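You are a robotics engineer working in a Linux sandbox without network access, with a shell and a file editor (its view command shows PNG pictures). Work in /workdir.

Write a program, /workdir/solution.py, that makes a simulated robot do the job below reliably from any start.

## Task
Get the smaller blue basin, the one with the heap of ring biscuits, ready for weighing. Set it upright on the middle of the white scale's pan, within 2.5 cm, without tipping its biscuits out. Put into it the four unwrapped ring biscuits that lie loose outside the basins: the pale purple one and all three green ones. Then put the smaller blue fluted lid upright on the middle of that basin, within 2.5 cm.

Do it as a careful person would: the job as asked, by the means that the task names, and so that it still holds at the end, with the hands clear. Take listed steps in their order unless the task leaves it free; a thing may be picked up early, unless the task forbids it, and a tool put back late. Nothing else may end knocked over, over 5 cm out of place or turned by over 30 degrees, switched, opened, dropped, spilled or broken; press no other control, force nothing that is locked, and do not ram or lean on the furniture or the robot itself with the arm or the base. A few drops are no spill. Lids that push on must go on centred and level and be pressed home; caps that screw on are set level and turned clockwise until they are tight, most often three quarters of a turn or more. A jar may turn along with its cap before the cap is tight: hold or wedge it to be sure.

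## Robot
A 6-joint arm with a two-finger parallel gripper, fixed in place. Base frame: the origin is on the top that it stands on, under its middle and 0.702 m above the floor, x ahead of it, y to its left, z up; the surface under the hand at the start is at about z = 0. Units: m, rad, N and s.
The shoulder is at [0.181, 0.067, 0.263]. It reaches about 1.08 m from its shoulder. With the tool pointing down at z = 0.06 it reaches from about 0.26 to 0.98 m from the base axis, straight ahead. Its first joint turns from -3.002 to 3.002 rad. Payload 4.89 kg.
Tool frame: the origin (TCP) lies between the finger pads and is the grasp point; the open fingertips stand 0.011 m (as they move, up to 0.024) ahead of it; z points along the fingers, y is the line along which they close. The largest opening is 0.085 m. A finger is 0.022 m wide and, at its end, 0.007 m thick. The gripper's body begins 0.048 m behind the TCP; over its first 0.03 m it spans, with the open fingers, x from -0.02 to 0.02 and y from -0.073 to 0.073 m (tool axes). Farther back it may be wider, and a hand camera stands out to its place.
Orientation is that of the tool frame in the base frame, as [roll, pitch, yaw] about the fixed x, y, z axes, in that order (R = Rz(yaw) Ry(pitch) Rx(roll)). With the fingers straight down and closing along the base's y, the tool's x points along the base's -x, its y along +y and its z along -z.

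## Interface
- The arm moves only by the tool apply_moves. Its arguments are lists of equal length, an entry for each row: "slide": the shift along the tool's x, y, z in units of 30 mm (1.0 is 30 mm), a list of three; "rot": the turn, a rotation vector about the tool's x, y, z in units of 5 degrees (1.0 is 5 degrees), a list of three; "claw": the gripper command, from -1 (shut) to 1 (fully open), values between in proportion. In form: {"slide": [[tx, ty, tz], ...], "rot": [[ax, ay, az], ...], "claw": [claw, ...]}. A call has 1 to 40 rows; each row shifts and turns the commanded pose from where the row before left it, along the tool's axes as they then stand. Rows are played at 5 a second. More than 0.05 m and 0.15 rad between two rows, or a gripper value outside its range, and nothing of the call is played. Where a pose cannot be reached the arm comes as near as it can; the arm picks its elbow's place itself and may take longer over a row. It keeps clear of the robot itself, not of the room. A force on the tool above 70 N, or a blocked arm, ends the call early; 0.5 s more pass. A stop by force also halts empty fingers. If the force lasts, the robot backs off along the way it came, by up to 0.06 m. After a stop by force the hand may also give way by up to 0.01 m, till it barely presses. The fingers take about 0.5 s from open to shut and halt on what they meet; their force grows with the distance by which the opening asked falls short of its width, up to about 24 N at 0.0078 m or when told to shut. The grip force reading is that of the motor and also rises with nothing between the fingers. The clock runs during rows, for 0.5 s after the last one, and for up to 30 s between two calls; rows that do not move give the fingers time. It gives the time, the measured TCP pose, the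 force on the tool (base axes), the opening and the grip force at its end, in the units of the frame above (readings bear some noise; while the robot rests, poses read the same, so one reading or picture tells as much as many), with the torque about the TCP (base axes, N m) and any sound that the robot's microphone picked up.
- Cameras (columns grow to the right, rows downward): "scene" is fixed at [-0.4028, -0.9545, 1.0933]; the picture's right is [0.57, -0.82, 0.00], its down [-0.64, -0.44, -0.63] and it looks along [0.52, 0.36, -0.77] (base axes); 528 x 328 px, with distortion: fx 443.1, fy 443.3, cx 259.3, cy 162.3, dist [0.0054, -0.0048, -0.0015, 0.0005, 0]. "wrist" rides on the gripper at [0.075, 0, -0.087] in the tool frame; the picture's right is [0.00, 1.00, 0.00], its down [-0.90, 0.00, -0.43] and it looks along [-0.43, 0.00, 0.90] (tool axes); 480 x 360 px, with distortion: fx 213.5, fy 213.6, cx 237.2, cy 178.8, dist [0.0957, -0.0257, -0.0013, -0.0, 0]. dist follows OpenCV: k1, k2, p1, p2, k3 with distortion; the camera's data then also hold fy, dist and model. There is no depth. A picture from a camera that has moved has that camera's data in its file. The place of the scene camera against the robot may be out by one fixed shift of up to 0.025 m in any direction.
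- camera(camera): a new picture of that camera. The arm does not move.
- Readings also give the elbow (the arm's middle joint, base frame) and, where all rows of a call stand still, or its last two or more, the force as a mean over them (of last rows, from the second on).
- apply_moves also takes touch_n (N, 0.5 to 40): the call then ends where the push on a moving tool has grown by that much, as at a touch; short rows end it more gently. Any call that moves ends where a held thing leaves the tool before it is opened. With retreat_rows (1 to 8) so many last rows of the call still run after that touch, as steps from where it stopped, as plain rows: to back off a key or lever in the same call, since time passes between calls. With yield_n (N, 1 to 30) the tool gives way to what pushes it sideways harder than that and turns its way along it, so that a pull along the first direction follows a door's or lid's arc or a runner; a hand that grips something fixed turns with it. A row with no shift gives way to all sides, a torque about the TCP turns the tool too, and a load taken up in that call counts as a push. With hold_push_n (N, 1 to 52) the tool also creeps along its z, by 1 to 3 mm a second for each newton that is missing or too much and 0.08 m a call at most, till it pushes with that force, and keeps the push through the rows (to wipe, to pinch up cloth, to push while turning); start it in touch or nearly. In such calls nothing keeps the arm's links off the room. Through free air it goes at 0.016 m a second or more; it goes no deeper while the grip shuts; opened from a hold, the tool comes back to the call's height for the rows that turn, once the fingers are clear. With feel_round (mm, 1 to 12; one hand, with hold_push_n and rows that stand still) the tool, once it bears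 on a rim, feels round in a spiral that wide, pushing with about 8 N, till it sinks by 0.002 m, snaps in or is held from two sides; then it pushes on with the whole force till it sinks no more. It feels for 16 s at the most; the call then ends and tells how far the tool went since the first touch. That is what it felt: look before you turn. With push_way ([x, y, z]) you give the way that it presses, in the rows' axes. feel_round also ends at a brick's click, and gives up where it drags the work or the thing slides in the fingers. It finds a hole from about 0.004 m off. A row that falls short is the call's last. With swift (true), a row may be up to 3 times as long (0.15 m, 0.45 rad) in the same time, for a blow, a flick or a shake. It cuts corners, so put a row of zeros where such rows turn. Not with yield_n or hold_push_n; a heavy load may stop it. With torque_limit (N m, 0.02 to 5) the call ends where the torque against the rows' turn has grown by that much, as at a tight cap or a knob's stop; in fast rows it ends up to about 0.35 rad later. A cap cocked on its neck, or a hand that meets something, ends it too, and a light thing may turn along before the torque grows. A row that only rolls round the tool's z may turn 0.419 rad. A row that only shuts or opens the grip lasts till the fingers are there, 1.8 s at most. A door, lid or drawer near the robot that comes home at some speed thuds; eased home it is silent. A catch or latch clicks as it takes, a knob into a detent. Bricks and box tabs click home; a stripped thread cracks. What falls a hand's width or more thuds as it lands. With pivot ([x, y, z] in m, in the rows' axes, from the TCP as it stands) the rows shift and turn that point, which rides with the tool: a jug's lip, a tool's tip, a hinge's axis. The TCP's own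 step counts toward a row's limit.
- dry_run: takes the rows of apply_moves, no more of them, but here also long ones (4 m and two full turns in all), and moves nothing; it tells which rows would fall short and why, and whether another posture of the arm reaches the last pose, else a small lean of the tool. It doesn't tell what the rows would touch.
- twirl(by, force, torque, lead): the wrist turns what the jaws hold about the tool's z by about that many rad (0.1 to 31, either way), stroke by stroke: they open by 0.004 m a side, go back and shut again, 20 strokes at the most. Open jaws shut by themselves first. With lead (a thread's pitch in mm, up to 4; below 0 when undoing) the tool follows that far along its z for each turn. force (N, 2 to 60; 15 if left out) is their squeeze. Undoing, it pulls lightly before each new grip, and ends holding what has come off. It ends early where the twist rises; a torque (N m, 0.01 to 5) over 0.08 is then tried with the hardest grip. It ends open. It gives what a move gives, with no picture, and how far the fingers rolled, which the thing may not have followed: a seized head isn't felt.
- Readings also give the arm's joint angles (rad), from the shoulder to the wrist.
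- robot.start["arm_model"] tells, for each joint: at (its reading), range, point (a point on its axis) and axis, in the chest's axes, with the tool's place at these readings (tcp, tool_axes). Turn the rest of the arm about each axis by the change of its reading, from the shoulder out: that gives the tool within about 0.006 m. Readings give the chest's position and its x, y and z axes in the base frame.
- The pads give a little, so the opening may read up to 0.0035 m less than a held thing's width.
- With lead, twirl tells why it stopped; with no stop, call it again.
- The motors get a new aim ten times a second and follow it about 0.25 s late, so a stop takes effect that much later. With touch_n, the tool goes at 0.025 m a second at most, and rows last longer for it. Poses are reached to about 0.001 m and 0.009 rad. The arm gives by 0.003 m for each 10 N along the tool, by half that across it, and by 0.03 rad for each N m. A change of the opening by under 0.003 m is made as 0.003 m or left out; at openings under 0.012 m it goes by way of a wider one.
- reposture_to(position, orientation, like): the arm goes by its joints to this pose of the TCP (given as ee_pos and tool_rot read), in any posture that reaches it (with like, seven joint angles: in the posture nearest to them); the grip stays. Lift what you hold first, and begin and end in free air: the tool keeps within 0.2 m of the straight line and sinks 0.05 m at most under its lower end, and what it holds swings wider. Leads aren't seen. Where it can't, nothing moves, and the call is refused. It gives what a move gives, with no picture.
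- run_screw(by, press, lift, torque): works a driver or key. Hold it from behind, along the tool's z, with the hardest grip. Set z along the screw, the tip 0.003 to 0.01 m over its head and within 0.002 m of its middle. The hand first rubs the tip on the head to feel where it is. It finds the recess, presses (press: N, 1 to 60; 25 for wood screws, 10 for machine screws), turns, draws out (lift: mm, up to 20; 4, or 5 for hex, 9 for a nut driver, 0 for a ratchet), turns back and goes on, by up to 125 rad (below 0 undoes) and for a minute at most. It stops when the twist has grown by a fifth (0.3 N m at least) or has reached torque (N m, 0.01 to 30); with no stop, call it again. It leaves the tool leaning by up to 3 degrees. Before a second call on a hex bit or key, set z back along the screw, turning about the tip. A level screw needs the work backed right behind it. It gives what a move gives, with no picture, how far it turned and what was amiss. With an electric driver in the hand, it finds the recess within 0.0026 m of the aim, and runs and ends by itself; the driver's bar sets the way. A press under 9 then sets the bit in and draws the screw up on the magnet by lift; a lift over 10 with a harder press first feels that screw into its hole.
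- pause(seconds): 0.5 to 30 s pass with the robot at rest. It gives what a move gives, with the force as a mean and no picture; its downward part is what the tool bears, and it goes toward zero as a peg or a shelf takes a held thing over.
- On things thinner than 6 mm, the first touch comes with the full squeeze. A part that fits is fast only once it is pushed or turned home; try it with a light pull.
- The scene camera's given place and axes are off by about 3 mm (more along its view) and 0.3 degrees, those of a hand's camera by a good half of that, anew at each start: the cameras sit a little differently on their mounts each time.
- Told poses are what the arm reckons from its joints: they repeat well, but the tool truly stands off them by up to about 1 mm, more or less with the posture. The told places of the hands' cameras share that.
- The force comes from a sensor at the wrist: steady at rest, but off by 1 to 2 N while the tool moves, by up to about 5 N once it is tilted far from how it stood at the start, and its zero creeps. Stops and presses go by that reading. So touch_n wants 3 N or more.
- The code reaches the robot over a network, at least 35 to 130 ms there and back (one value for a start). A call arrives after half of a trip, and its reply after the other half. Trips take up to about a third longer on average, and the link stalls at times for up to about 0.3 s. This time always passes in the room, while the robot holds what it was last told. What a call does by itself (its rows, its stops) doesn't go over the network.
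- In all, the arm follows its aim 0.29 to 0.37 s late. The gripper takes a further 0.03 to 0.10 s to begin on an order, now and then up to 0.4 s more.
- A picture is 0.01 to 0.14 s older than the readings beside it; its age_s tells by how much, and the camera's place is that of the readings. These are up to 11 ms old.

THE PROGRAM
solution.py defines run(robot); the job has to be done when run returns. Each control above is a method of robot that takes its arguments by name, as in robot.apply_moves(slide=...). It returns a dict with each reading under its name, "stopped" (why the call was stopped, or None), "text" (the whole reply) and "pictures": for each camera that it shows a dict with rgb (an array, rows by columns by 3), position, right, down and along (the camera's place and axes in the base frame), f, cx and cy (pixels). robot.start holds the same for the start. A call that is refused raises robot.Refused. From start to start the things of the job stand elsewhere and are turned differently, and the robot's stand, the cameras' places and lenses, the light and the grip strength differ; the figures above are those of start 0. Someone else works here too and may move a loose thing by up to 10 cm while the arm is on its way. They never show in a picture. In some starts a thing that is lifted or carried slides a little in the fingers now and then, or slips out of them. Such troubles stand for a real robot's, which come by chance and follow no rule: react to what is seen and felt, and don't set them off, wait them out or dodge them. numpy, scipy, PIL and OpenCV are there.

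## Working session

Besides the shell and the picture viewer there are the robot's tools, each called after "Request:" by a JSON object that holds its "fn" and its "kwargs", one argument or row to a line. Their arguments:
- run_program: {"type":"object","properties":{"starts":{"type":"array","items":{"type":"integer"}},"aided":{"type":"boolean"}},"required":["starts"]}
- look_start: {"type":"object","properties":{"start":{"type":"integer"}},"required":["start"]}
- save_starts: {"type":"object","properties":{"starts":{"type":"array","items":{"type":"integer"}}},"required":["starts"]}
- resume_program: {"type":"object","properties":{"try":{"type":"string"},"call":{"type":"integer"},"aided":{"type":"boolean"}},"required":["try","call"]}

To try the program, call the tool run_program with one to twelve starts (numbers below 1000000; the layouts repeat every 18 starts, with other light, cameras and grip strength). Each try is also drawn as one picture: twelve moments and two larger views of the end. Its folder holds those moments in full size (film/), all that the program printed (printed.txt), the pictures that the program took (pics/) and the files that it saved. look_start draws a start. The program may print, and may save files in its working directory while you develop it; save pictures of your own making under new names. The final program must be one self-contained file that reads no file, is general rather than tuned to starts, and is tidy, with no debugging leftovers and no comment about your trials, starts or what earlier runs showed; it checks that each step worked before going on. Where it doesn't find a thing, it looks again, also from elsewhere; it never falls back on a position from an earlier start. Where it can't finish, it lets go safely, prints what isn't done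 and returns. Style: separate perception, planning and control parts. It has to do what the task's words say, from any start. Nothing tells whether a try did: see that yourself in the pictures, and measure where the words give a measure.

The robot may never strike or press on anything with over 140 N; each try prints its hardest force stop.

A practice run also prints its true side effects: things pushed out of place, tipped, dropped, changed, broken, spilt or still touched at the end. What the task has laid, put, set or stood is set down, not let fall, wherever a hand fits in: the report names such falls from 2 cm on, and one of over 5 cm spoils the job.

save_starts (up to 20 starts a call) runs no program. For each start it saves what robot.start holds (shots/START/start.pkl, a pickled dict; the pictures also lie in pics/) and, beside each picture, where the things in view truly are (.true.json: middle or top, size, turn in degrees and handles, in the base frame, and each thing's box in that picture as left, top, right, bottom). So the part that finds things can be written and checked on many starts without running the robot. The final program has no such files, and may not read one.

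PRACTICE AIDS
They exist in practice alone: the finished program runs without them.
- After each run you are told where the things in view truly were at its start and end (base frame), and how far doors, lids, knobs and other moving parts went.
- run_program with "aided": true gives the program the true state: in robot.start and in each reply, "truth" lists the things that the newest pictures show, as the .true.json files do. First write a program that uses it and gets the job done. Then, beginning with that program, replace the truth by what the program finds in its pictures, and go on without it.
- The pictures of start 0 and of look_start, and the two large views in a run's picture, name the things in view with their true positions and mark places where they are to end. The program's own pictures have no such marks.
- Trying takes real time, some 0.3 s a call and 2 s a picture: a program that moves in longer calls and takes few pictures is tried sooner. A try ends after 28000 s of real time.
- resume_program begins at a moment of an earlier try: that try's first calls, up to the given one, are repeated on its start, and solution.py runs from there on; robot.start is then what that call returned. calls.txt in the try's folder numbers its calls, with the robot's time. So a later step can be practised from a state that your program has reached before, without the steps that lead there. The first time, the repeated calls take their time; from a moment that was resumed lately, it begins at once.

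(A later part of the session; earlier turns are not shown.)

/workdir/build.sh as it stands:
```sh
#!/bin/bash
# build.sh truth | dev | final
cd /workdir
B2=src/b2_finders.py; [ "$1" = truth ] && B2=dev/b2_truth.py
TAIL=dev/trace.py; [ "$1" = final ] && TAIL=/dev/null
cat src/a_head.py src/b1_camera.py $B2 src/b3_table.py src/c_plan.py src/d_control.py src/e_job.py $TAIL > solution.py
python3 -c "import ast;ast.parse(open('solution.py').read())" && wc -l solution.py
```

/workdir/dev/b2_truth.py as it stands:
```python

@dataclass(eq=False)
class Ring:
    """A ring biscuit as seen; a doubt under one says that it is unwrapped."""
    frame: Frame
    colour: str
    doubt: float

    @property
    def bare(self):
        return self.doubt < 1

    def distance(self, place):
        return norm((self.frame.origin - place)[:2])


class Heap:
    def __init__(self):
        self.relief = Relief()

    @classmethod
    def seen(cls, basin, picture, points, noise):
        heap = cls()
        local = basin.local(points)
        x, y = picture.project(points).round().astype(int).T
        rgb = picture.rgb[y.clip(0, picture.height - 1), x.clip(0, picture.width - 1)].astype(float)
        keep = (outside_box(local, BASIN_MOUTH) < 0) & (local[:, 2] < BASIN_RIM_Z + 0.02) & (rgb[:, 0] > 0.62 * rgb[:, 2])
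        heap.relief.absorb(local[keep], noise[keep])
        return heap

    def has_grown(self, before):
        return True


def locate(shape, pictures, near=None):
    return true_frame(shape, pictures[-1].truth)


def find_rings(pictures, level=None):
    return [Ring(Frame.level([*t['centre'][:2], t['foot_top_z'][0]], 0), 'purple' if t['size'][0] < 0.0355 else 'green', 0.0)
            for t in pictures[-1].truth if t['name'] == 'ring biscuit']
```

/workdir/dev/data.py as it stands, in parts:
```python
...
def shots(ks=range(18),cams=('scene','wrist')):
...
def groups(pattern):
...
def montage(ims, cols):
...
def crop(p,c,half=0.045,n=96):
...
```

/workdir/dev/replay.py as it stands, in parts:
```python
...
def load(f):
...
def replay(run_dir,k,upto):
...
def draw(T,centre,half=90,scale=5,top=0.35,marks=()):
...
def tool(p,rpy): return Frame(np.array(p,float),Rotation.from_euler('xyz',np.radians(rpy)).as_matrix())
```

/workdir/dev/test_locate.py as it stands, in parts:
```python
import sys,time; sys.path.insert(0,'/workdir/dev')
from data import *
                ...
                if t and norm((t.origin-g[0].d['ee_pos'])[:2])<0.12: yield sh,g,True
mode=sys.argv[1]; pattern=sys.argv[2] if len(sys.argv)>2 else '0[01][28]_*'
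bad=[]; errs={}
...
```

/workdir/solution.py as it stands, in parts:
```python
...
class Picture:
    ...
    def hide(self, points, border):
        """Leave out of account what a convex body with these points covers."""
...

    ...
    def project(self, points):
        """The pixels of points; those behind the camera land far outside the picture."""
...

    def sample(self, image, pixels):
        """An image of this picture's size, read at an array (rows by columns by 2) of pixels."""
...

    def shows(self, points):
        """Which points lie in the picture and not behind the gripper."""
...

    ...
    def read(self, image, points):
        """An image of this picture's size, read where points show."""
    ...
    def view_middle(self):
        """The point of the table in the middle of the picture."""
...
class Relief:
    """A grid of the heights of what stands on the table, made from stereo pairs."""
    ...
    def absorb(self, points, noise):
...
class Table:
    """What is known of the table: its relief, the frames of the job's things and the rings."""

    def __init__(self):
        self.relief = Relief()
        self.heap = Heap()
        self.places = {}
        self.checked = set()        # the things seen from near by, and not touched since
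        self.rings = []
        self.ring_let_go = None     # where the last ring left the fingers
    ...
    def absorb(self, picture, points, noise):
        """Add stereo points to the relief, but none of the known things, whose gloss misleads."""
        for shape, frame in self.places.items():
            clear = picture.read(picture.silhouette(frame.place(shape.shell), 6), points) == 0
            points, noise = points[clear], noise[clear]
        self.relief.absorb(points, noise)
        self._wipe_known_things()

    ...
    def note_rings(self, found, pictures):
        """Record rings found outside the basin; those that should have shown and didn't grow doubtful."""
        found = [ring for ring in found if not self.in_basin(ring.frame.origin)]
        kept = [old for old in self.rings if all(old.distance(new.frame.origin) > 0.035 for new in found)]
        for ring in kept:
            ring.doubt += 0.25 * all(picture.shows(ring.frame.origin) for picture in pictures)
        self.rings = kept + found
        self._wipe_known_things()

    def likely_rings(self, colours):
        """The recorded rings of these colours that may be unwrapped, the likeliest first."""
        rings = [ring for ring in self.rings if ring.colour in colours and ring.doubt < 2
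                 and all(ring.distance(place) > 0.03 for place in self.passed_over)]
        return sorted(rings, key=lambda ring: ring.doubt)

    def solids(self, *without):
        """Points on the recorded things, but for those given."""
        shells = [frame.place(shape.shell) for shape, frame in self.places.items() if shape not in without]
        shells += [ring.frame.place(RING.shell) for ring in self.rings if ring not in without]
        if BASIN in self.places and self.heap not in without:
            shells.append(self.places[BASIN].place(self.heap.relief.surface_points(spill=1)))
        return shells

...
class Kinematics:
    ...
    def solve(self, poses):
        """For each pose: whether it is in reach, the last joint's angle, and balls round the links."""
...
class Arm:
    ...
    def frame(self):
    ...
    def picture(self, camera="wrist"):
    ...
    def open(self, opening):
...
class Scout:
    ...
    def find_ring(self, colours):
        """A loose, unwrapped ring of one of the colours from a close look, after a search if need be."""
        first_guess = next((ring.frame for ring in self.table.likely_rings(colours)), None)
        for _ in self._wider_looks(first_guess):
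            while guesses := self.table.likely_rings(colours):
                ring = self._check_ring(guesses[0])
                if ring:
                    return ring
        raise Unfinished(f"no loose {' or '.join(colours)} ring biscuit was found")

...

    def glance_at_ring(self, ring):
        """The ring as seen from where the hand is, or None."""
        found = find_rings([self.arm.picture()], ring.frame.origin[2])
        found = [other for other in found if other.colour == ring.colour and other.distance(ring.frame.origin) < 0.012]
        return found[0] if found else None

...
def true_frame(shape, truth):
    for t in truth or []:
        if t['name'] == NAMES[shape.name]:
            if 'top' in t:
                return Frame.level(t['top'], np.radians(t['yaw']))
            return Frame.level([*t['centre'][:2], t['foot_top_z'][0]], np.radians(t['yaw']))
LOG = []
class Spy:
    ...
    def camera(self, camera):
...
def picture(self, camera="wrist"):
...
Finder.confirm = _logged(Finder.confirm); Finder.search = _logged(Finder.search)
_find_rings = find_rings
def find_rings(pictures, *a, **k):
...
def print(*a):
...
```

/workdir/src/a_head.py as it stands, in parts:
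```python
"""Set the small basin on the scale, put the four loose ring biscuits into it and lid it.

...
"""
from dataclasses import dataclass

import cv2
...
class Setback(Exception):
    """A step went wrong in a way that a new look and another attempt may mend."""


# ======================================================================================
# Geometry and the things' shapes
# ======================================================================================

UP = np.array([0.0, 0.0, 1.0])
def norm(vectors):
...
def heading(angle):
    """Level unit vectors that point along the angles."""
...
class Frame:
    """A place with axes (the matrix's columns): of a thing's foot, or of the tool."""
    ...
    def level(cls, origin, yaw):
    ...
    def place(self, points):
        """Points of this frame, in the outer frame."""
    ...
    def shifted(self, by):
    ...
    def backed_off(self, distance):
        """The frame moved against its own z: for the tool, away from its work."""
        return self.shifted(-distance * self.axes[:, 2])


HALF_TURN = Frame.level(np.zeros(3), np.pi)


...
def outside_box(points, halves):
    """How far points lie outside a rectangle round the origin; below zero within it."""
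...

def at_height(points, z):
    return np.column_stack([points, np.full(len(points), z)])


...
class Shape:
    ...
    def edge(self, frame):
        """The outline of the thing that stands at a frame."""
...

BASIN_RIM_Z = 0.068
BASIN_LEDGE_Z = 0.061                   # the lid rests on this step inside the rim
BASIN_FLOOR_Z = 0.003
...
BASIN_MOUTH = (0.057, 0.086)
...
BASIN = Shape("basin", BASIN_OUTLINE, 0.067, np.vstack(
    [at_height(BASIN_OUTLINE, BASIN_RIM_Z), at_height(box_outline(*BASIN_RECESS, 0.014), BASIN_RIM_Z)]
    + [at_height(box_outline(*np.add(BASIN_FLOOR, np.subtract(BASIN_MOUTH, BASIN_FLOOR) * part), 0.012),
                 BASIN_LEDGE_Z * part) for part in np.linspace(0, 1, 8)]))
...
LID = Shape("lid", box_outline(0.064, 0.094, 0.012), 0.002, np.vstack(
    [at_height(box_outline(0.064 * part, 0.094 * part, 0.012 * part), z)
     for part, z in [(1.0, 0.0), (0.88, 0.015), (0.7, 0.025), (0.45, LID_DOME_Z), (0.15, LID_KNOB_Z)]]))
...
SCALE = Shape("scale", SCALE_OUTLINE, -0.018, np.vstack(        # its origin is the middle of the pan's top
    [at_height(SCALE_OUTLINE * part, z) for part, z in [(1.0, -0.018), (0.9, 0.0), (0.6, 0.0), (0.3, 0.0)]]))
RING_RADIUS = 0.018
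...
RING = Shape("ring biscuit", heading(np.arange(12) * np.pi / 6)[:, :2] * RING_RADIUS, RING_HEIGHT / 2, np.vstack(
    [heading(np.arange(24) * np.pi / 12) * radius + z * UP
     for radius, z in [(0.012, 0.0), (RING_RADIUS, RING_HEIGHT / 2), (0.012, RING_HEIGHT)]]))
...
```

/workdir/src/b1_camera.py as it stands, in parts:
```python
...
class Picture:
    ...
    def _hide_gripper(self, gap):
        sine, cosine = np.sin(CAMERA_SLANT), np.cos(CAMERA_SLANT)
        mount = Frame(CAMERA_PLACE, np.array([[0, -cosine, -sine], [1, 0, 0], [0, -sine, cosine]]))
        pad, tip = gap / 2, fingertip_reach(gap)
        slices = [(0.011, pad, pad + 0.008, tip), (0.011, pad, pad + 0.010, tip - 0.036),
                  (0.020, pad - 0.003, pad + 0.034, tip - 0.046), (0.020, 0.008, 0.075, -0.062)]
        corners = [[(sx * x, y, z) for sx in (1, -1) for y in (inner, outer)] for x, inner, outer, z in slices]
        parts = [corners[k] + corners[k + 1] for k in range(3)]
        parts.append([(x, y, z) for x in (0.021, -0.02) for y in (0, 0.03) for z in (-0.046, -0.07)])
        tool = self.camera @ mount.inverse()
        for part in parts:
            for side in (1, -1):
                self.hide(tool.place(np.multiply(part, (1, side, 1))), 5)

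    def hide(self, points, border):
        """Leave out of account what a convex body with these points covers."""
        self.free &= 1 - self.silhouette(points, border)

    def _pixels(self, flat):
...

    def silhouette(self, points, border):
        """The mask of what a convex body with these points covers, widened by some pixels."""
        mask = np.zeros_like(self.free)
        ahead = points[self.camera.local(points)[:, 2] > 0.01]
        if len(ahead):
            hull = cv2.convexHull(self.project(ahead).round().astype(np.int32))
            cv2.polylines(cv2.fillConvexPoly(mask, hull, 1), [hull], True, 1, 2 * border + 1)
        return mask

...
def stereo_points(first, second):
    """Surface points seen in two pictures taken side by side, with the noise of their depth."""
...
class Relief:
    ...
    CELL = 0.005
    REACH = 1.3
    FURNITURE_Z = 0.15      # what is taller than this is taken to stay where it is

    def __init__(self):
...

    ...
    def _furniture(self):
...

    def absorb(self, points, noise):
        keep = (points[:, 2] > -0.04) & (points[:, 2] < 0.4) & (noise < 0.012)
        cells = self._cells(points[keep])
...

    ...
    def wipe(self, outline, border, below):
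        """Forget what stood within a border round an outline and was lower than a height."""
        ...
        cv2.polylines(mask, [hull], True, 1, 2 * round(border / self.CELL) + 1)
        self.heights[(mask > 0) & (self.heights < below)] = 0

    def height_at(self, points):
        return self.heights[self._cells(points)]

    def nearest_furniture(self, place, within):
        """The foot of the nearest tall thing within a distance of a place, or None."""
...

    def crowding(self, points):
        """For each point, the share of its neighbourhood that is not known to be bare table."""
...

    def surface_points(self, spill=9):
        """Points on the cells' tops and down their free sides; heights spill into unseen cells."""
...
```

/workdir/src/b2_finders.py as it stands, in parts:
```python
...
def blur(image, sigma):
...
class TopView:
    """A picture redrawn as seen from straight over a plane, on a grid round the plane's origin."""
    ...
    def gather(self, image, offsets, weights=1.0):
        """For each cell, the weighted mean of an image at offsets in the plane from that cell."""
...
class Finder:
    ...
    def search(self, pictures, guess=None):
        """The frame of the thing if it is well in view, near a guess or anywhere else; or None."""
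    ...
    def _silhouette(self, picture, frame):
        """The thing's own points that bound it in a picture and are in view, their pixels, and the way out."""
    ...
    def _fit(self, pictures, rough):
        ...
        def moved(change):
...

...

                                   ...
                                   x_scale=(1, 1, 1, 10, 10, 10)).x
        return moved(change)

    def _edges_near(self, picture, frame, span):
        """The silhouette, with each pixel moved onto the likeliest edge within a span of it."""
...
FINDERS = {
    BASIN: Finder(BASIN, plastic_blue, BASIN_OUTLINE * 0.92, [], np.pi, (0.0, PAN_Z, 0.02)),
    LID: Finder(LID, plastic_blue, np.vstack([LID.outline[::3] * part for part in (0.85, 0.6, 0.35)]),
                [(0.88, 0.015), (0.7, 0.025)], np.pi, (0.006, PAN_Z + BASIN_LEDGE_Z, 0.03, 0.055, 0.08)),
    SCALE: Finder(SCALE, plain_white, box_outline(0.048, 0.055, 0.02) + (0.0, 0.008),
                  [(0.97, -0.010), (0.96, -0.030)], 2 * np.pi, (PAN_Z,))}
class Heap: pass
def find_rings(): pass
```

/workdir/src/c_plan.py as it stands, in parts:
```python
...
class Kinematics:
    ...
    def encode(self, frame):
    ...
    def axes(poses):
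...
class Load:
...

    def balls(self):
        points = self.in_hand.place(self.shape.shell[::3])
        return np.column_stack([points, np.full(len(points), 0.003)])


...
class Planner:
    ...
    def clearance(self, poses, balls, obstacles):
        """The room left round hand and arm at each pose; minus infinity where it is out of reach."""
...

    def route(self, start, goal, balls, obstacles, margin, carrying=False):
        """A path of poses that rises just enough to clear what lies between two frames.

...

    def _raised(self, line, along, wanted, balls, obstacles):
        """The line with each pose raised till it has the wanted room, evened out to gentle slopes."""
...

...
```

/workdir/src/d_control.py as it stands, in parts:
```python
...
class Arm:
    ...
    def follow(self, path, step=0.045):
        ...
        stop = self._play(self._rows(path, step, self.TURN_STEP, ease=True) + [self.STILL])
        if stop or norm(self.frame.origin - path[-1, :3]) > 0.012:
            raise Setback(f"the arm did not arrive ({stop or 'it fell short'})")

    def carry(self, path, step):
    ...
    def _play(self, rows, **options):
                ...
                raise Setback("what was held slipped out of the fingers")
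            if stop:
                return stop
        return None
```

View /tmp/m.png

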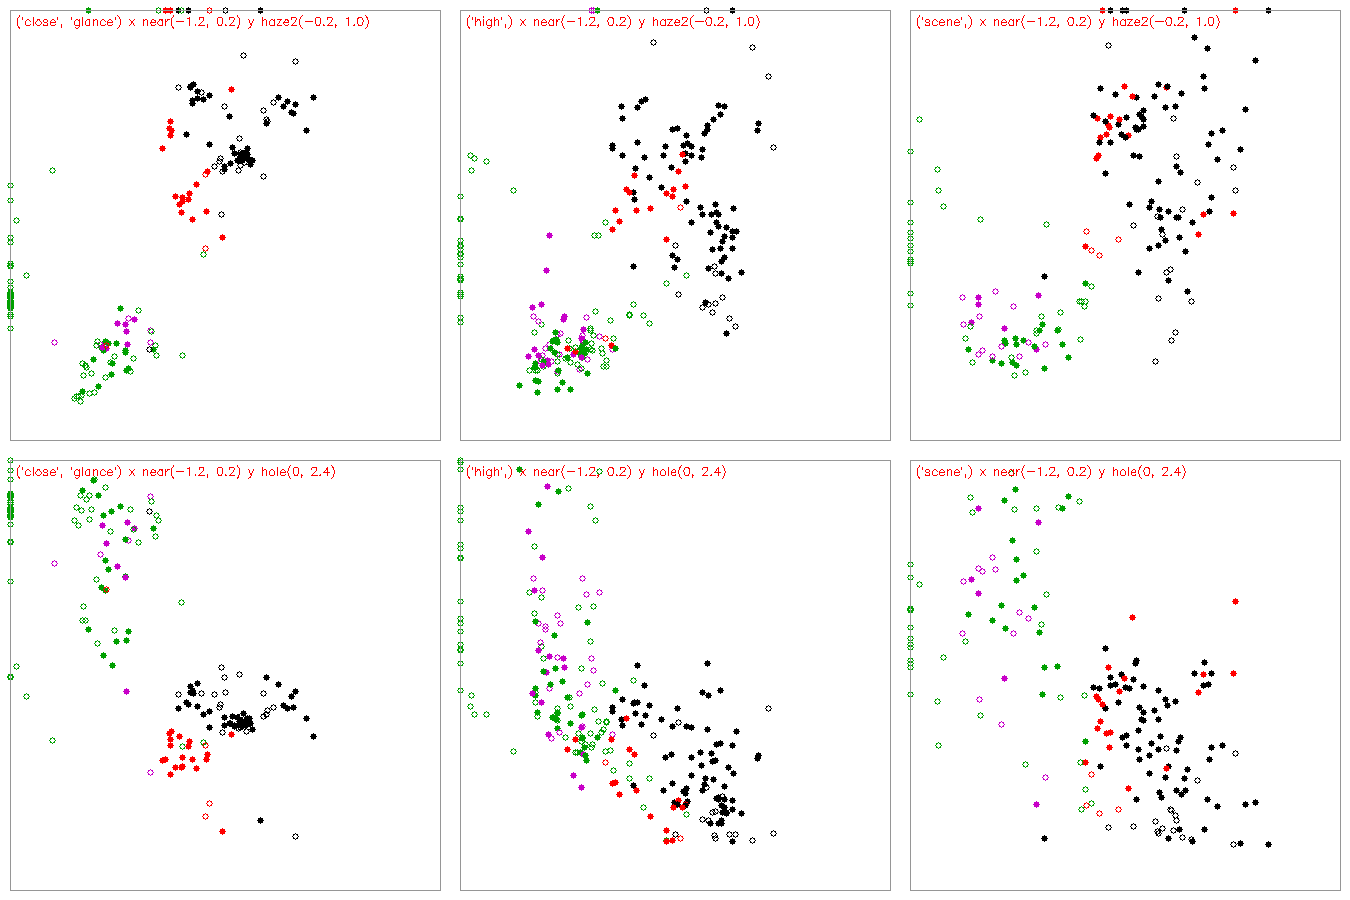

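```bash
cd /workdir && python3 - <<'E'
s=open('src/b2_finders.py').read()
s=s[:s.index("class Heap: pass")]+'''

@dataclass(eq=False)
class Ring:
    """A ring biscuit as seen; a doubt under one says that it is unwrapped."""
    frame: Frame
    colour: str
    doubt: float

    @property
    def bare(self):
        return self.doubt < 1

    def distance(self, place):
        return norm((self.frame.origin - place)[:2])


def paleness(rgb):
    return np.log(rgb.min(axis=-1) + 20.0)


def pale_spots(picture, height):
    """The places at a height where something of a ring's size is paler than most of what is round it."""
    plane = Frame.level(picture.view_middle() + height * UP, 0.0)
    view = TopView(picture, plane, min(0.8, 2.2 * picture.camera.origin[2]), 0.002)
    pale = paleness(view.rgb)
    steps = [(view.gather(pale, np.vstack([sector * 0.010, sector * 0.013])) - view.gather(pale, sector * 0.024))
             * (view.gather(view.seen, sector * 0.024) > 0.99)
             for sector in heading(np.arange(24) * np.pi / 12).reshape(8, 3, 3)]
    score = np.sort(steps, axis=0)[2] * view.seen
    return view.points[(score == ndimage.maximum_filter(score, 11)) & (score > 0.3)]


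class Spokes:
    """A picture read along level spokes from the middle of a pale spot, to tell what lies there."""
    ANGLES = np.arange(32) * np.pi / 16
    RADII = np.arange(0, 0.0451, 0.0005)

    def __init__(self, picture, spot):
        self.middle = spot
        image = blur(picture.rgb, 0.3)
        for _ in range(3):
            points = self.middle + heading(self.ANGLES)[:, None] * self.RADII[:, None]
            self.rgb, self.seen = picture.sample(image, picture.project(points)), picture.shows(points)
            self.whole = self.seen[:, self._band(0.012, 0.027)].all(axis=1)
            shift_x, shift_y, self.radius = self._fit_outline()
            self.middle = self.middle + (shift_x, shift_y, 0)
        self.sight = (self.middle - picture.camera.origin) / (self.middle - picture.camera.origin)[2]
        self.pale = paleness(self.rgb)
        self.body = self.pale[:, self._band(0.008, 0.013)].mean(axis=1)
        self.hole = np.median(self.body) - self.pale[:, self._band(0, 0.005)].min()
        self.tint = np.log(np.median(self.rgb[:, self._band(0.008, 0.014)], axis=(0, 1)) + 1)

    def _band(self, inner, outer):
        return (self.RADII >= inner) & (self.RADII <= outer)

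    def _fit_outline(self):
        """The shift of the middle and the radius of the slight oval at which the paleness ends."""
        fall = -ndimage.gaussian_filter1d(self.rgb.min(axis=-1), 2, axis=1, order=1)
        edges = self.RADII[(fall * np.exp(-0.5 * ((self.RADII - RING_RADIUS) / 0.007) ** 2)).argmax(axis=1)]
        waves = np.column_stack([heading(self.ANGLES)[:, :2], np.ones(32), heading(2 * self.ANGLES)[:, :2]])
        stiffness, fit = np.diag([0.01, 0.01, 0.01, 4, 4]), np.array([0, 0, RING_RADIUS, 0, 0])
        for _ in range(6):
            weighted = waves.T * self.whole / np.hypot(1, (waves @ fit - edges) / 0.0007)
            fit = np.linalg.solve(weighted @ waves + stiffness, weighted @ edges)
        return fit[:3]

    @property
    def is_ring(self):
        """Whether this is an evenly pale thing of a ring's size with a hole."""
        return (self.whole.mean() > 0.6 and abs(self.radius - RING_RADIUS) < 0.004 and self.hole > 0.25
                and np.ptp(np.percentile(self.body[self.whole], [10, 90])) < 0.6 and np.ptp(self.tint) < 0.4)

    @property
    def colour(self):
        red, green, blue = self.tint
        return "green" if green - (red + blue) / 2 > 0.04 else "purple"

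    @property
    def doubt(self):
        """Film glints round a ring, lays a haze on the table there and lightens the hole."""
        skirt = self.pale[self.whole][:, self._band(0.022, 0.027)]
        table = np.percentile(self.pale[self.seen & self._band(0.026, 0.045)], 15)
        glints = np.percentile(skirt.max(axis=1), 60) - np.median(self.body)
        haze = np.median(skirt.mean(axis=1)) - table
        return 2.275 + 2.0 * glints + 1.3 * haze - 0.4 * self.hole


def find_rings(pictures, level=TABLE_Z):
    """The rings in one picture, taken to lie at a level, or in a pair, which tells their own."""
    rings = []
    for spot in pale_spots(pictures[0], level + RING.edge_z):
        first = Spokes(pictures[0], spot)
        if not first.is_ring:
            continue
        middle = first.middle
        if len(pictures) > 1 and (second := Spokes(pictures[1], middle)).is_ring:
            parting = first.sight - second.sight
            rise = (second.middle - first.middle) @ parting / (parting @ parting)
            middle = middle + first.sight * rise
        rings.append(Ring(Frame.level(middle - RING.edge_z * UP, 0.0), first.colour, first.doubt))
    return rings


class Heap:
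    """The relief of the biscuits in the basin, in the basin's frame."""

    def __init__(self):
        self.relief = Relief()

    @classmethod
    def seen(cls, basin, picture, points, noise):
        heap, local = cls(), basin.local(points)
        red, _, blue = picture.read(picture.rgb, points).T
        biscuit = (outside_box(local, BASIN_MOUTH) < 0) & (local[:, 2] < BASIN_RIM_Z + 0.02) & (red > 0.62 * blue)
        heap.relief.absorb(local[biscuit], noise[biscuit])
        return heap

    def growth(self, before):
        """The area over which the heap stands clearly higher than it did."""
        risen = self.relief.heights > ndimage.maximum_filter(before.relief.heights, 3) + 0.007
        return ndimage.binary_opening(risen, np.ones((2, 2))).sum() * Relief.CELL ** 2
'''
open('src/b2_finders.py','w').write(s)
s=open('src/a_head.py').read()
s=s.replace("BASIN_RIM_Z = 0.068\n","TABLE_Z = 0.003                         # between the bare top and the cloths on it\n\nBASIN_RIM_Z = 0.068\n")
open('src/a_head.py','w').write(s)
E
./build.sh dev; cat > dev/test_rings.py <<'E'
import sys,time,collections; sys.path.insert(0,'/workdir/dev')
from data import *
import solution as S
pattern=sys.argv[1] if len(sys.argv)>1 else '0[01][28]_*'
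G=([[p] for p in shots(cams=('scene',))] if len(sys.argv)<2 else [])+[g for g in groups(pattern) if len(g)==2 or g[0].who[1]=='glance_at_ring' or g[0].cam=='scene']
R=collections.defaultdict(list); ims=[]; dts=[]
for g in G:
    p=g[0]; mode='scene' if p.cam=='scene' else 'glance' if p.who[1]=='glance_at_ring' else 'high' if p.camera.origin[2]>0.42 else 'close' if p.who[0] in('_check_ring','find_ring','_find_ring') else 'aside'
    b=true_frame(BASIN,p.truth)
    T=[t for t in p.truth if t['name']=='ring biscuit' and t['centre'][2]<0.016 and not (b and outside_box(b.local(t['centre']),BASIN_MOUTH)<0)]
    for sh in (BASIN,LID,SCALE):
        f=true_frame(sh,p.truth)
        for q in g:
            if f: q.hide(f.place(sh.shell),2)
    t0=time.process_time(); rs=S._find_rings(g); dts.append(time.process_time()-t0); hit=set()
    for r in rs:
        ts=[k for k,t in enumerate(T) if r.distance(t['centre'])<(0.042 if mode=='scene' else 0.025)]
        c=crop(p,r.frame.origin+0.008*UP,n=80); cv2.putText(c,f"{mode[0]} {r.colour[0]} {r.doubt:.2f}",(0,10),0,.35,(0,255,255))
        if ts:
            t=T[ts[0]]; hit.add(ts[0]); col='purple' if t['size'][0]<0.0355 else 'green'
            aimed=norm((p.view_middle()-t['centre'])[:2])<0.12
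            R[mode+('*' if aimed and mode!='scene' else '')].append([*(1000*(r.frame.origin-[*t['centre'][:2],t['foot_top_z'][0]])),r.doubt])
            if col!=r.colour or r.doubt>0.9: ims.append(c); cv2.circle(c,(74,74),4,(0,255,0),-1)
        else:
            R[mode+' other '+r.colour].append([0,0,0,r.doubt])
            if r.doubt<1.2: ims.append(c); cv2.circle(c,(74,74),4,(0,0,255),-1)
    for k,t in enumerate(T):
        if k not in hit and p.shows(t['centre']+RING.shell*1.3).all():
            c=crop(p,np.array(t['centre']),n=80); cv2.putText(c,f"{mode[0]} miss",(0,10),0,.35,(0,255,255)); ims.append(c)
for k in sorted(R):
    v=np.array(R[k]); print(k,len(v),'' if 'other' in k else f"err {v[:,:3].mean(0).round(1)} sd {v[:,:3].std(0).round(1)} max {np.abs(v[:,:3]).max(0).round(1)}",'doubt',np.percentile(v[:,3],[0,5,50,95,100]).round(2))
print('time',np.mean(dts),max(dts)); cv2.imwrite('/tmp/m.png',montage(ims[:90],18))
E
python3 dev/test_rings.py
```

```text
1613 solution.py
aside 18 err [-0.4  1.   0.4] sd [2.1 1.7 3.1] max [3.9 3.9 6.5] doubt [-0.66 -0.62 -0.57  0.24  0.41]
aside other green 15  doubt [0.94 1.13 1.29 1.49 1.55]
aside other purple 41  doubt [0.89 0.92 1.74 2.27 2.92]
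aside* 5 err [ 0.  -1.2  1.2] sd [2.  1.1 2.2] max [2.4 2.3 4.6] doubt [-0.22 -0.22 -0.18  0.05  0.05]
close 6 err [-0.9  0.1  0.4] sd [0.8 1.9 1. ] max [2.4 2.7 2.1] doubt [-1.37 -1.11 -0.23  0.19  0.29]
close other green 4  doubt [1.33 1.34 1.51 1.75 1.77]
close other purple 28  doubt [1.45 1.46 1.55 2.06 2.22]
close* 57 err [-0.3 -1.1  1.4] sd [1.  1.8 1.4] max [3.1 3.8 4.5] doubt [-2.03 -1.75 -1.24  0.06  0.11]
glance 2 err [-3.2  2.2  3. ] sd [0.2 0.7 0. ] max [3.4 2.8 3. ] doubt [-0.25 -0.23 -0.12  0.    0.02]
glance other green 2  doubt [2.1  2.1  2.13 2.16 2.16]
glance other purple 4  doubt [2.12 2.12 2.2  2.38 2.4 ]
glance* 27 err [-0.5 -0.8  1.7] sd [2.7 3.1 2.5] max [ 9. 12.  3.] doubt [-1.84 -1.15 -0.07  0.54  0.73]
high 81 err [-1.7 -1.2  1. ] sd [3.4 1.8 3.3] max [13.6  7.3 10.8] doubt [-1.3  -0.59  0.23  0.86  1.52]
high other green 24  doubt [1.14 1.2  1.73 2.33 2.38]
high other purple 103  doubt [0.98 1.25 1.79 2.46 2.74]
high* 19 err [ 0.1 -1.6  2.2] sd [1.6 1.7 2.8] max [4.  3.5 6.3] doubt [-1.16 -1.08 -0.07  0.42  0.43]
scene 162 err [ 2.8 -9.1  1.5] sd [8.8 9.5 2.6] max [39.  29.7  3. ] doubt [-1.2  -0.61 -0.03  0.96  2.28]
scene other green 58  doubt [1.11 1.17 1.68 2.36 2.69]
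scene other purple 173  doubt [0.9  1.47 1.82 2.61 2.96]
time 0.62285576807173 1.2733675659999975
```

View /tmp/m.png

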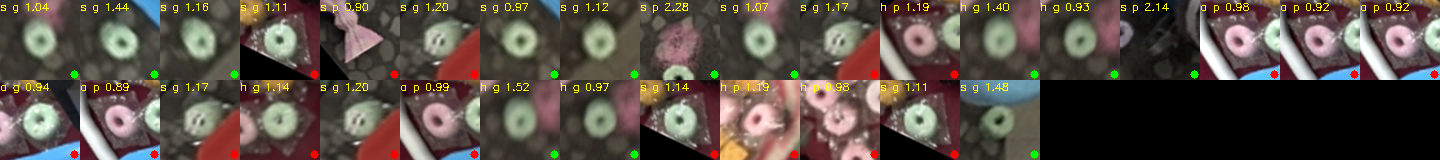

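```bash
cd /workdir && sed -i 's/return 2.275 + 2.0 \* glints/return 2.6 + 2.0 * glints/' src/b2_finders.py && grep -n "PRINT\|blocked\|force" runs/012_start7/log.txt | head -8 | cut -c1-330; cat > /tmp/a.py <<'E'
import sys; sys.path.insert(0,'/workdir/dev')
from replay import *
kin,T=replay('/workdir/runs/012_start7',7,110)
im=draw(T,np.array([0.35,0.0,0]),half=150,scale=3,marks=[(kin.base,0.08)])
sc=cv2.imread('/workdir/shots/7/pics/000_scene.png')
M=np.zeros((900,900+528,3),np.uint8); M[:,:900]=im; M[:328,900:]=sc
import json
for t in json.load(open('/workdir/shots/7/pics/000_scene.true.json'))['things']:
    if t['name']=='ring biscuit': q=t['centre']; cv2.circle(M,(int((q[1]/.005+150)*3),int(((q[0]-.35)/.005+150)*3)),8,(255,255,255),1)
cv2.imwrite('/tmp/m.png',M); print(kin.base)
E
./build.sh dev; python3 /tmp/a.py
```

```text
66:50 t=59.4 set_basin_on_pan>_set_down>feel_toward rows=17 p=[0.5097, -0.3979, 0.0962] rpy=[-145.0, 0.0, 151.0] F=[0.1, -1.2, 0.2] T=[0.21, 0.03, 0.02] gap=0.0151 sq=23.0 stopped in row 15: the force on the tool changed by as much as was asked; the commanded pose now lies on the row's line, as far along as the tool got 
84:68 t=81.0 _add_ring>take_ring>feel_toward rows=13 p=[0.5, -0.0298, 0.0198] rpy=[180.0, 0.0, 150.0] F=[0.0, 0.0, 0.9] T=[0.03, -0.02, 0.01] gap=0.0569 sq=0.3 stopped in row 12: the force on the tool changed by as much as was asked; the commanded pose now lies on the row's line, as far along as the tool got 
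95:79 t=100.0 _add_ring>lay_ring_in_basin>feel_toward rows=15 p=[0.4502, -0.4494, 0.0852] rpy=[-177.0, -0.0, 61.0] F=[0.1, 0.0, 0.5] T=[0.01, 0.02, 0.0] gap=0.034 sq=7.5 stopped in row 14: the force on the tool changed by as much as was asked; the commanded pose now lies on the row's line, as far along as the tool got 
113:97 t=121.3 _add_ring>take_ring>feel_toward rows=12 p=[0.5345, 0.0616, 0.0199] rpy=[180.0, -0.0, 105.0] F=[0.3, 0.0, 0.6] T=[-0.04, 0.03, 0.02] gap=0.0564 sq=0.9 stopped in row 12: the force on the tool changed by as much as was asked; the commanded pose now lies on the row's line, as far along as the tool got 
123:107 t=139.9 _add_ring>lay_ring_in_basin>feel_toward rows=15 p=[0.4421, -0.4446, 0.0863] rpy=[-173.0, 0.0, 61.0] F=[0.5, -0.1, 0.7] T=[0.02, 0.06, 0.01] gap=0.036 sq=3.3 stopped in row 14: the force on the tool changed by as much as was asked; the commanded pose now lies on the row's line, as far along as the tool got 
137:122 t=157.3 take_ring>reach>follow rows=13 p=[0.2603, -0.5577, 0.1086] rpy=[-175.0, 17.0, 101.0] F=[0.4, 0.0, -0.7] T=[-0.03, 0.07, 0.01] gap=0.0564 sq=0.1 stopped in row 11: the arm was blocked; the commanded pose is now the measured one 
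138:PRINT Looking again, as the arm did not arrive (stopped in row 11: the arm was blocked; the commanded pose is now the measured one).
147:132 t=170.0 take_ring>reach>follow rows=13 p=[0.2609, -0.5573, 0.1085] rpy=[-175.0, 17.0, 101.0] F=[0.3, -0.3, -0.5] T=[0.02, 0.04, 0.0] gap=0.0564 sq=0.2 stopped in row 11: the arm was blocked (forearm on something outside); the commanded pose is now the measured one 
1613 solution.py
[0.0599 0.     0.2631]
```

View /tmp/m.png

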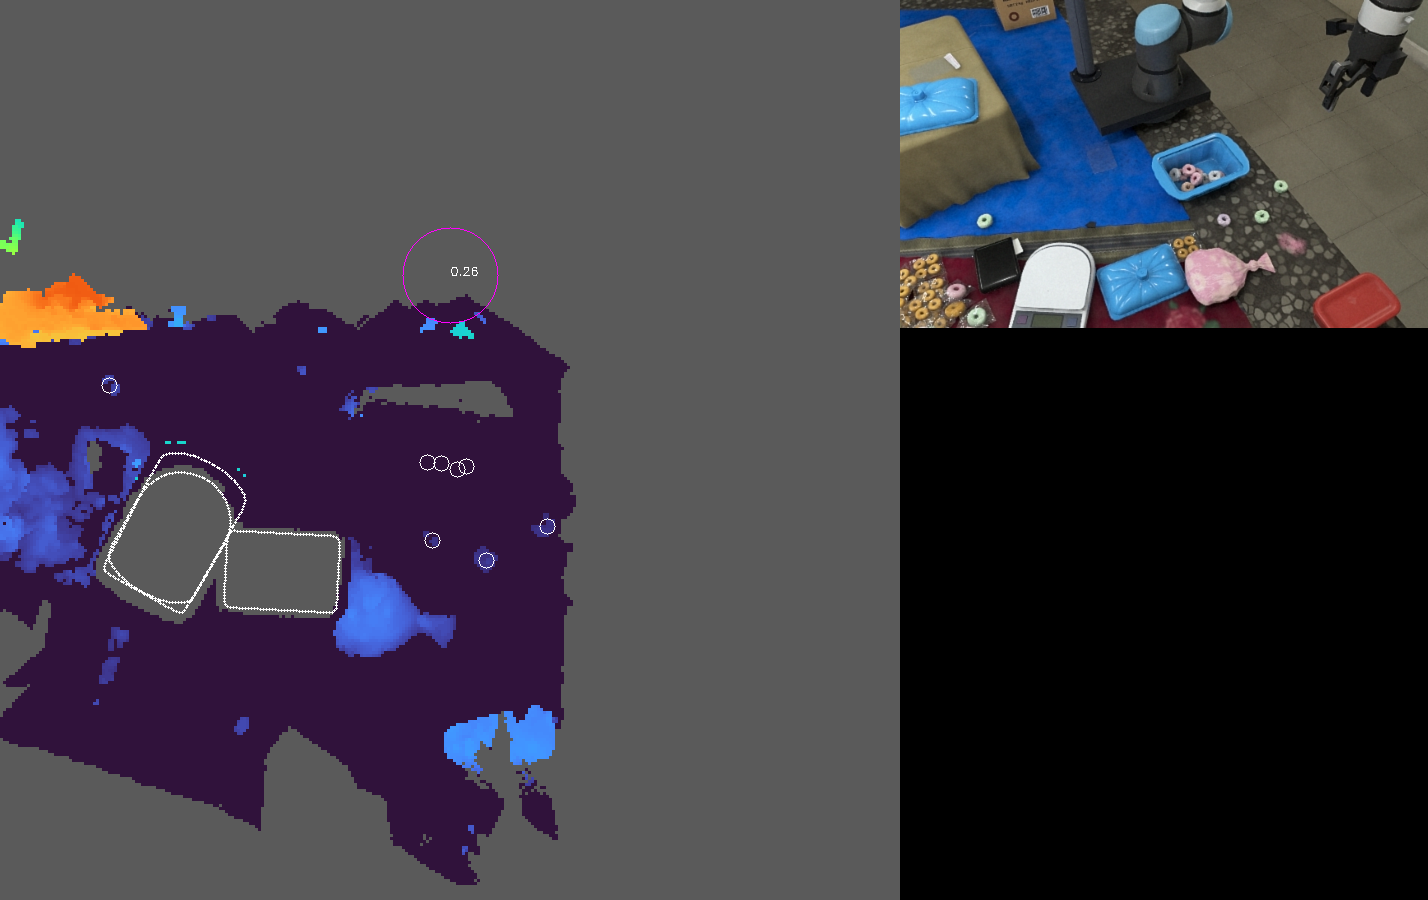

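```bash
cd /workdir && ./build.sh dev && cat > dev/test_heap.py <<'E'
import sys; sys.path.insert(0,'/workdir/dev')
from data import *
last=None; out={}
for g in groups(sys.argv[1] if len(sys.argv)>1 else '0[01][28]_*'):
    if len(g)<2 or g[0].who[0]!='find' or g[0].camera.origin[2]>0.48: continue
    t=true_frame(BASIN,g[1].truth); l=true_frame(LID,g[1].truth)
    if not t or norm(g[0].project(t.origin)-(240,130))>60 or l and l.origin[2]>0.05: continue
    f=FINDERS[BASIN].search(g,t)
    if not f: continue
    if f.axes[:,0]@t.axes[:,0]<0: f=f@HALF_TURN
    h=Heap.seen(f,g[0],*stereo_points(*g)); run=g[0].name.split('/')[0]
    n=sum(1 for r in g[1].truth if r['name']=='ring biscuit' and outside_box(t.local(r['centre']),BASIN_MOUTH)<0)
    if last and last[0]==run: out.setdefault(run,[]).append(f"{g[0].n}:{n-last[2]:+d}/{h.growth(last[1])*1e4:.1f}")
    last=run,h,n
for k,v in out.items(): print(k,' '.join(v))
E
python3 dev/test_heap.py
```

```text
1613 solution.py
008_start0 55:+0/0.0 82:+0/6.5 108:+1/12.0 134:+2/12.5 160:+1/1.0
008_start12 60:+0/11.5 87:+1/11.3 113:+1/13.2 139:+1/2.5 165:+1/7.0
008_start17 72:-2/25.3 91:+2/0.0 118:+1/3.0 144:+1/17.3 170:+1/18.8 196:+1/8.2
012_start1 48:+0/1.0 70:+0/0.0 92:+0/0.0 114:+0/0.0 136:+0/0.0 158:+0/0.0 178:+0/0.0 200:+0/1.5 222:+0/0.0 246:+0/4.5 275:+1/2.5 303:+1/12.8 330:+1/11.8 358:+1/5.3
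012_start12 65:+0/3.0 92:+1/1.0 120:+1/19.2 147:+1/9.8 175:+1/6.0
012_start17 61:+0/0.0 90:+1/6.5 117:+1/7.0 146:+1/13.5 174:+1/11.8
012_start7 55:-1/6.5 84:+1/3.0 112:+1/12.5
```

```bash
cd /workdir && python3 - <<'E'
def edit(path, *pairs):
    s=open(path).read()
    for a,b in pairs:
        if isinstance(a,tuple):
            i=s.index(a[0]); j=s.index(a[1],i) if a[1] else len(s); s=s[:i]+b+s[j:]
        else:
            assert s.count(a)==1,(path,a,s.count(a)); s=s.replace(a,b)
    open(path,'w').write(s)

edit('src/a_head.py',
 ("from dataclasses import dataclass\n","import copy\nfrom dataclasses import dataclass\n"),
 ('''another attempt may mend."""
''','''another attempt may mend."""


class Bump(Setback):
    """The arm was stopped where the air was taken to be free."""
'''),
 ('''        return self.shifted(-distance * self.axes[:, 2])
''','''        return self.shifted(-distance * self.axes[:, 2])

    def levelled(self):
        return Frame.level(self.origin, self.yaw)
'''),
 ('''def at_height(points, z):''','''def distance_from_stretch(points, first, last):
    """How far points lie from the straight stretch between two places, as seen from above."""
    offsets, stretch = (points - first)[:, :2], (last - first)[:2]
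    return norm(offsets - np.clip(offsets @ stretch / (stretch @ stretch), 0, 1)[:, None] * stretch)


def at_height(points, z):'''))

edit('src/b1_camera.py',
 ('''                self.hide(tool.place(np.multiply(part, (1, side, 1))), 5)

    def hide(self, points, border):
        """Leave out of account what a convex body with these points covers."""
        self.free &= 1 - self.silhouette(points, border)
''','''                self.free &= 1 - self._silhouette(tool.place(np.multiply(part, (1, side, 1))), 5)

    def without(self, bodies, border):
        """This picture, leaving out of account what convex bodies cover and some pixels round them."""
        picture = copy.copy(self)
        for points in bodies:
            picture.free = picture.free & (1 - self._silhouette(points, border))
        return picture
'''),
 ('''    def silhouette(self, points, border):
        """The mask of what a convex body with these points covers, widened by some pixels."""
''','''    def _silhouette(self, points, border):
'''),
 ('''    def absorb(self, points, noise):
        keep =''','''    def _uncharted(self):
        return ndimage.binary_opening(np.isinf(self.noise), np.ones((5, 5)))

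    def _places(self, mask):
        return (np.argwhere(mask) + 0.5) * self.CELL - self.REACH

    def absorb(self, points, noise):
        keep ='''),
 ('''(noise < 0.012)''','''(noise < self.MOST_NOISE)'''),
 ('''    REACH = 1.3
''','''    REACH = 1.3
    MOST_NOISE = 0.012
'''),
 ('''        self.heights[(mask > 0) & (self.heights < below)] = 0
''','''        self.heights[(mask > 0) & (self.heights < below)] = 0
        self.noise[(mask > 0) & np.isinf(self.noise)] = self.MOST_NOISE
'''),
 (("    def nearest_furniture(","    def crowding("),'''    def furniture_frontier(self):
        """Points on tall things beyond which the table has not been seen."""
        frontier = self._furniture() & ndimage.binary_dilation(self._uncharted(), iterations=2)
        return at_height(self._places(frontier), self.FURNITURE_Z)

'''),
 (("    def surface_points(",None),'''    def padded(self):
        """This relief with its things taken to go on into unseen cells, and the tall ones farther."""
        relief = copy.copy(self)
        tall = ndimage.maximum_filter(self.heights * self._furniture(), 33) * self._uncharted()
        relief.heights = np.maximum(tall, np.where(np.isinf(self.noise), ndimage.maximum_filter(self.heights, 9),
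                                                   self.heights))
        return relief

    def surface_points(self):
        """Points on the cells' tops and down their free sides."""
        raised = self.heights > 0
        places, tops = self._places(raised), self.heights[raised]
        feet = ndimage.minimum_filter(self.heights, 3)[raised]
        return np.vstack([np.column_stack([places, tops - drop])[tops - drop >= feet]
                          for drop in np.arange(0, 0.4, 0.01)])
'''))

edit('src/b2_finders.py',
 (("\n    def growth(self, before):",None),""),
 ('''        return moved(change)

''','''        frame = moved(change)
        return frame.levelled() if frame.tilt < np.radians(3) else frame

'''))
E
cat > src/b3_table.py <<'E'


class Table:
    """What is known of the table: its relief, the frames of the job's things and the rings."""

    def __init__(self):
        self.relief = Relief()
        self.heap = Heap()
        self.places = {}
        self.checked = set()        # the things seen from near by, and not touched since
        self.rings = []
        self.passed_over = []       # where rings lie that a close look showed to be wrapped
        self.bumps = []             # points on what the arm may have met unseen

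    def rest_of(self, picture, border):
        """A picture but for the known things."""
        return picture.without([frame.place(shape.shell) for shape, frame in self.places.items()], border)

    def absorb(self, picture, points, noise):
        """Add stereo points to the relief, but none of the known things, whose gloss misleads."""
        clear = self.rest_of(picture, 6).shows(points)
        self.relief.absorb(points[clear], noise[clear])
        self._wipe_known_things()

    def note(self, shape, frame):
        self.places[shape] = frame
        self.checked.discard(shape)
        self._wipe_known_things()

    def note_rings(self, found, pictures):
        """Record rings found outside the basin; those that should have shown and didn't grow doubtful."""
        found = [ring for ring in found if self.beyond_mouth(ring.frame.origin) > 0]
        kept = [old for old in self.rings if all(old.distance(new.frame.origin) > 0.035 for new in found)]
        for ring in kept:
            ring.doubt += 0.25 * all(picture.shows(ring.frame.origin) for picture in pictures)
        self.rings = kept + found
        self._wipe_known_things()

    def likely_rings(self, colours):
        """The recorded rings of these colours that may be unwrapped, the likeliest first."""
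        rings = [ring for ring in self.rings if ring.colour in colours and ring.doubt < 2
                 and all(ring.distance(place) > 0.03 for place in self.passed_over)]
        return sorted(rings, key=lambda ring: ring.doubt)

    def solids(self, *without):
        """Points on the recorded things, but for those given."""
        shells = [frame.place(shape.shell) for shape, frame in self.places.items() if shape not in without]
        shells += [ring.frame.place(RING.shell) for ring in self.rings if ring.bare and ring not in without]
        if BASIN in self.places and self.heap not in without:
            shells.append(self.places[BASIN].place(self.heap.relief.surface_points()))
        return shells + self.bumps

    def beyond_mouth(self, point):
        """How far a point lies outside the basin's mouth; below zero within it."""
        return outside_box(self.places[BASIN].local(point), BASIN_MOUTH) if BASIN in self.places else np.inf

    def _wipe_known_things(self):
        for shape, frame in self.places.items():
            self.relief.wipe(shape.edge(frame), 0.01, below=np.inf)
        for ring in self.rings:
            if ring.bare:
                self.relief.wipe(RING.edge(ring.frame), 0.01, below=ring.frame.origin[2] + 0.05)
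E
cat > dev/edit.py <<'E'
def edit(path, *pairs):
    s=open(path).read()
    for a,b in pairs:
        if isinstance(a,tuple):
            i=s.index(a[0]); j=s.index(a[1],i) if a[1] else len(s); s=s[:i]+b+s[j:]
        else:
            assert s.count(a)==1,(path,a,s.count(a)); s=s.replace(a,b)
    open(path,'w').write(s)
E
python3 - <<'E'
import sys; sys.path.insert(0,'/workdir/dev'); from edit import edit
import os; os.chdir('/workdir')
edit('src/c_plan.py',
 (("    def route(self","    def _raised("),'''    def routes(self, start, goal, balls, obstacles, margin, carrying=False):
        """Paths of poses that rise just enough to clear what lies between two frames, the best first.

        A load stays low, and over bare table where a modest detour allows it.
        """
        first, last = self.kinematics.encode(start), self.kinematics.encode(goal)
        chord = last - first
        count = int(max(norm(chord[:3]) / 0.02, norm(chord[3:]) / 0.1, 1)) + 1
        parts = np.linspace(0, 1, count + 1)[:, None]
        sideways = np.array([-chord[1], chord[0], 0, 0, 0, 0])
        ends = self.clearance(np.array([first, last]), balls, obstacles).clip(0, margin) - 1e-6
        found = []
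        for bow in (0, 0.12, -0.12, 0.24, -0.24, 0.36, -0.36):
            line = first + parts * chord + bow * 4 * parts * (1 - parts) * sideways
            if carrying:
                line[1:-1, 2] = min(first[2], last[2])
            along = np.concatenate([[0], np.cumsum(norm(np.diff(line[:, :2], axis=0)))])
            wanted = np.minimum(margin, np.minimum(ends[0] + along, ends[1] + along[-1] - along))
            path = self._raised(line, along, wanted, balls, obstacles)
            if path is not None:
                cost = (along[-1] + 2 * np.mean(path[:, 2] - line[:, 2])
                        + 2 * carrying * obstacles.relief.crowding(line[:, :2]).mean())
                found.append((cost, np.vstack([first, path, last])))
        return [path for _, path in sorted(found, key=lambda route: route[0])]

'''),
 ('''    def balls(self):
        points''','''    def shell(self, tool):
        return (tool @ self.in_hand).place(self.shape.shell)

    def balls(self):
        points'''))
edit('src/d_control.py',
 ('''        if stop or norm(self.frame.origin - path[-1, :3]) > 0.012:
            raise Setback(f"the arm did not arrive ({stop or 'it fell short'})")
''','''        if stop:
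            raise Bump(f"the arm was {stop}")
        if norm(self.frame.origin - path[-1, :3]) > 0.012:
            raise Setback("the arm fell short of its aim")
'''))
E
grep -h "stopped\|left the" runs/0*/log.txt | sed 's/.*sq=[0-9.]* //; s/row [0-9]*/row N/' | sort | uniq -c | cut -c1-220
```

```text
      9 PRINT Looking again, as the arm did not arrive (stopped in row N: the arm was blocked (forearm on something outside); the commanded pose is now the measured one).
     17 PRINT Looking again, as the arm did not arrive (stopped in row N: the arm was blocked; the commanded pose is now the measured one).
      9 stopped in row N: the arm was blocked (forearm on something outside); the commanded pose is now the measured one 
     17 stopped in row N: the arm was blocked; the commanded pose is now the measured one 
     76 stopped in row N: the force on the tool changed by as much as was asked; the commanded pose now lies on the row's line, as far along as the tool got 
      2 stopped in row N: the held thing left the tool; the commanded pose is now the measured one 
```

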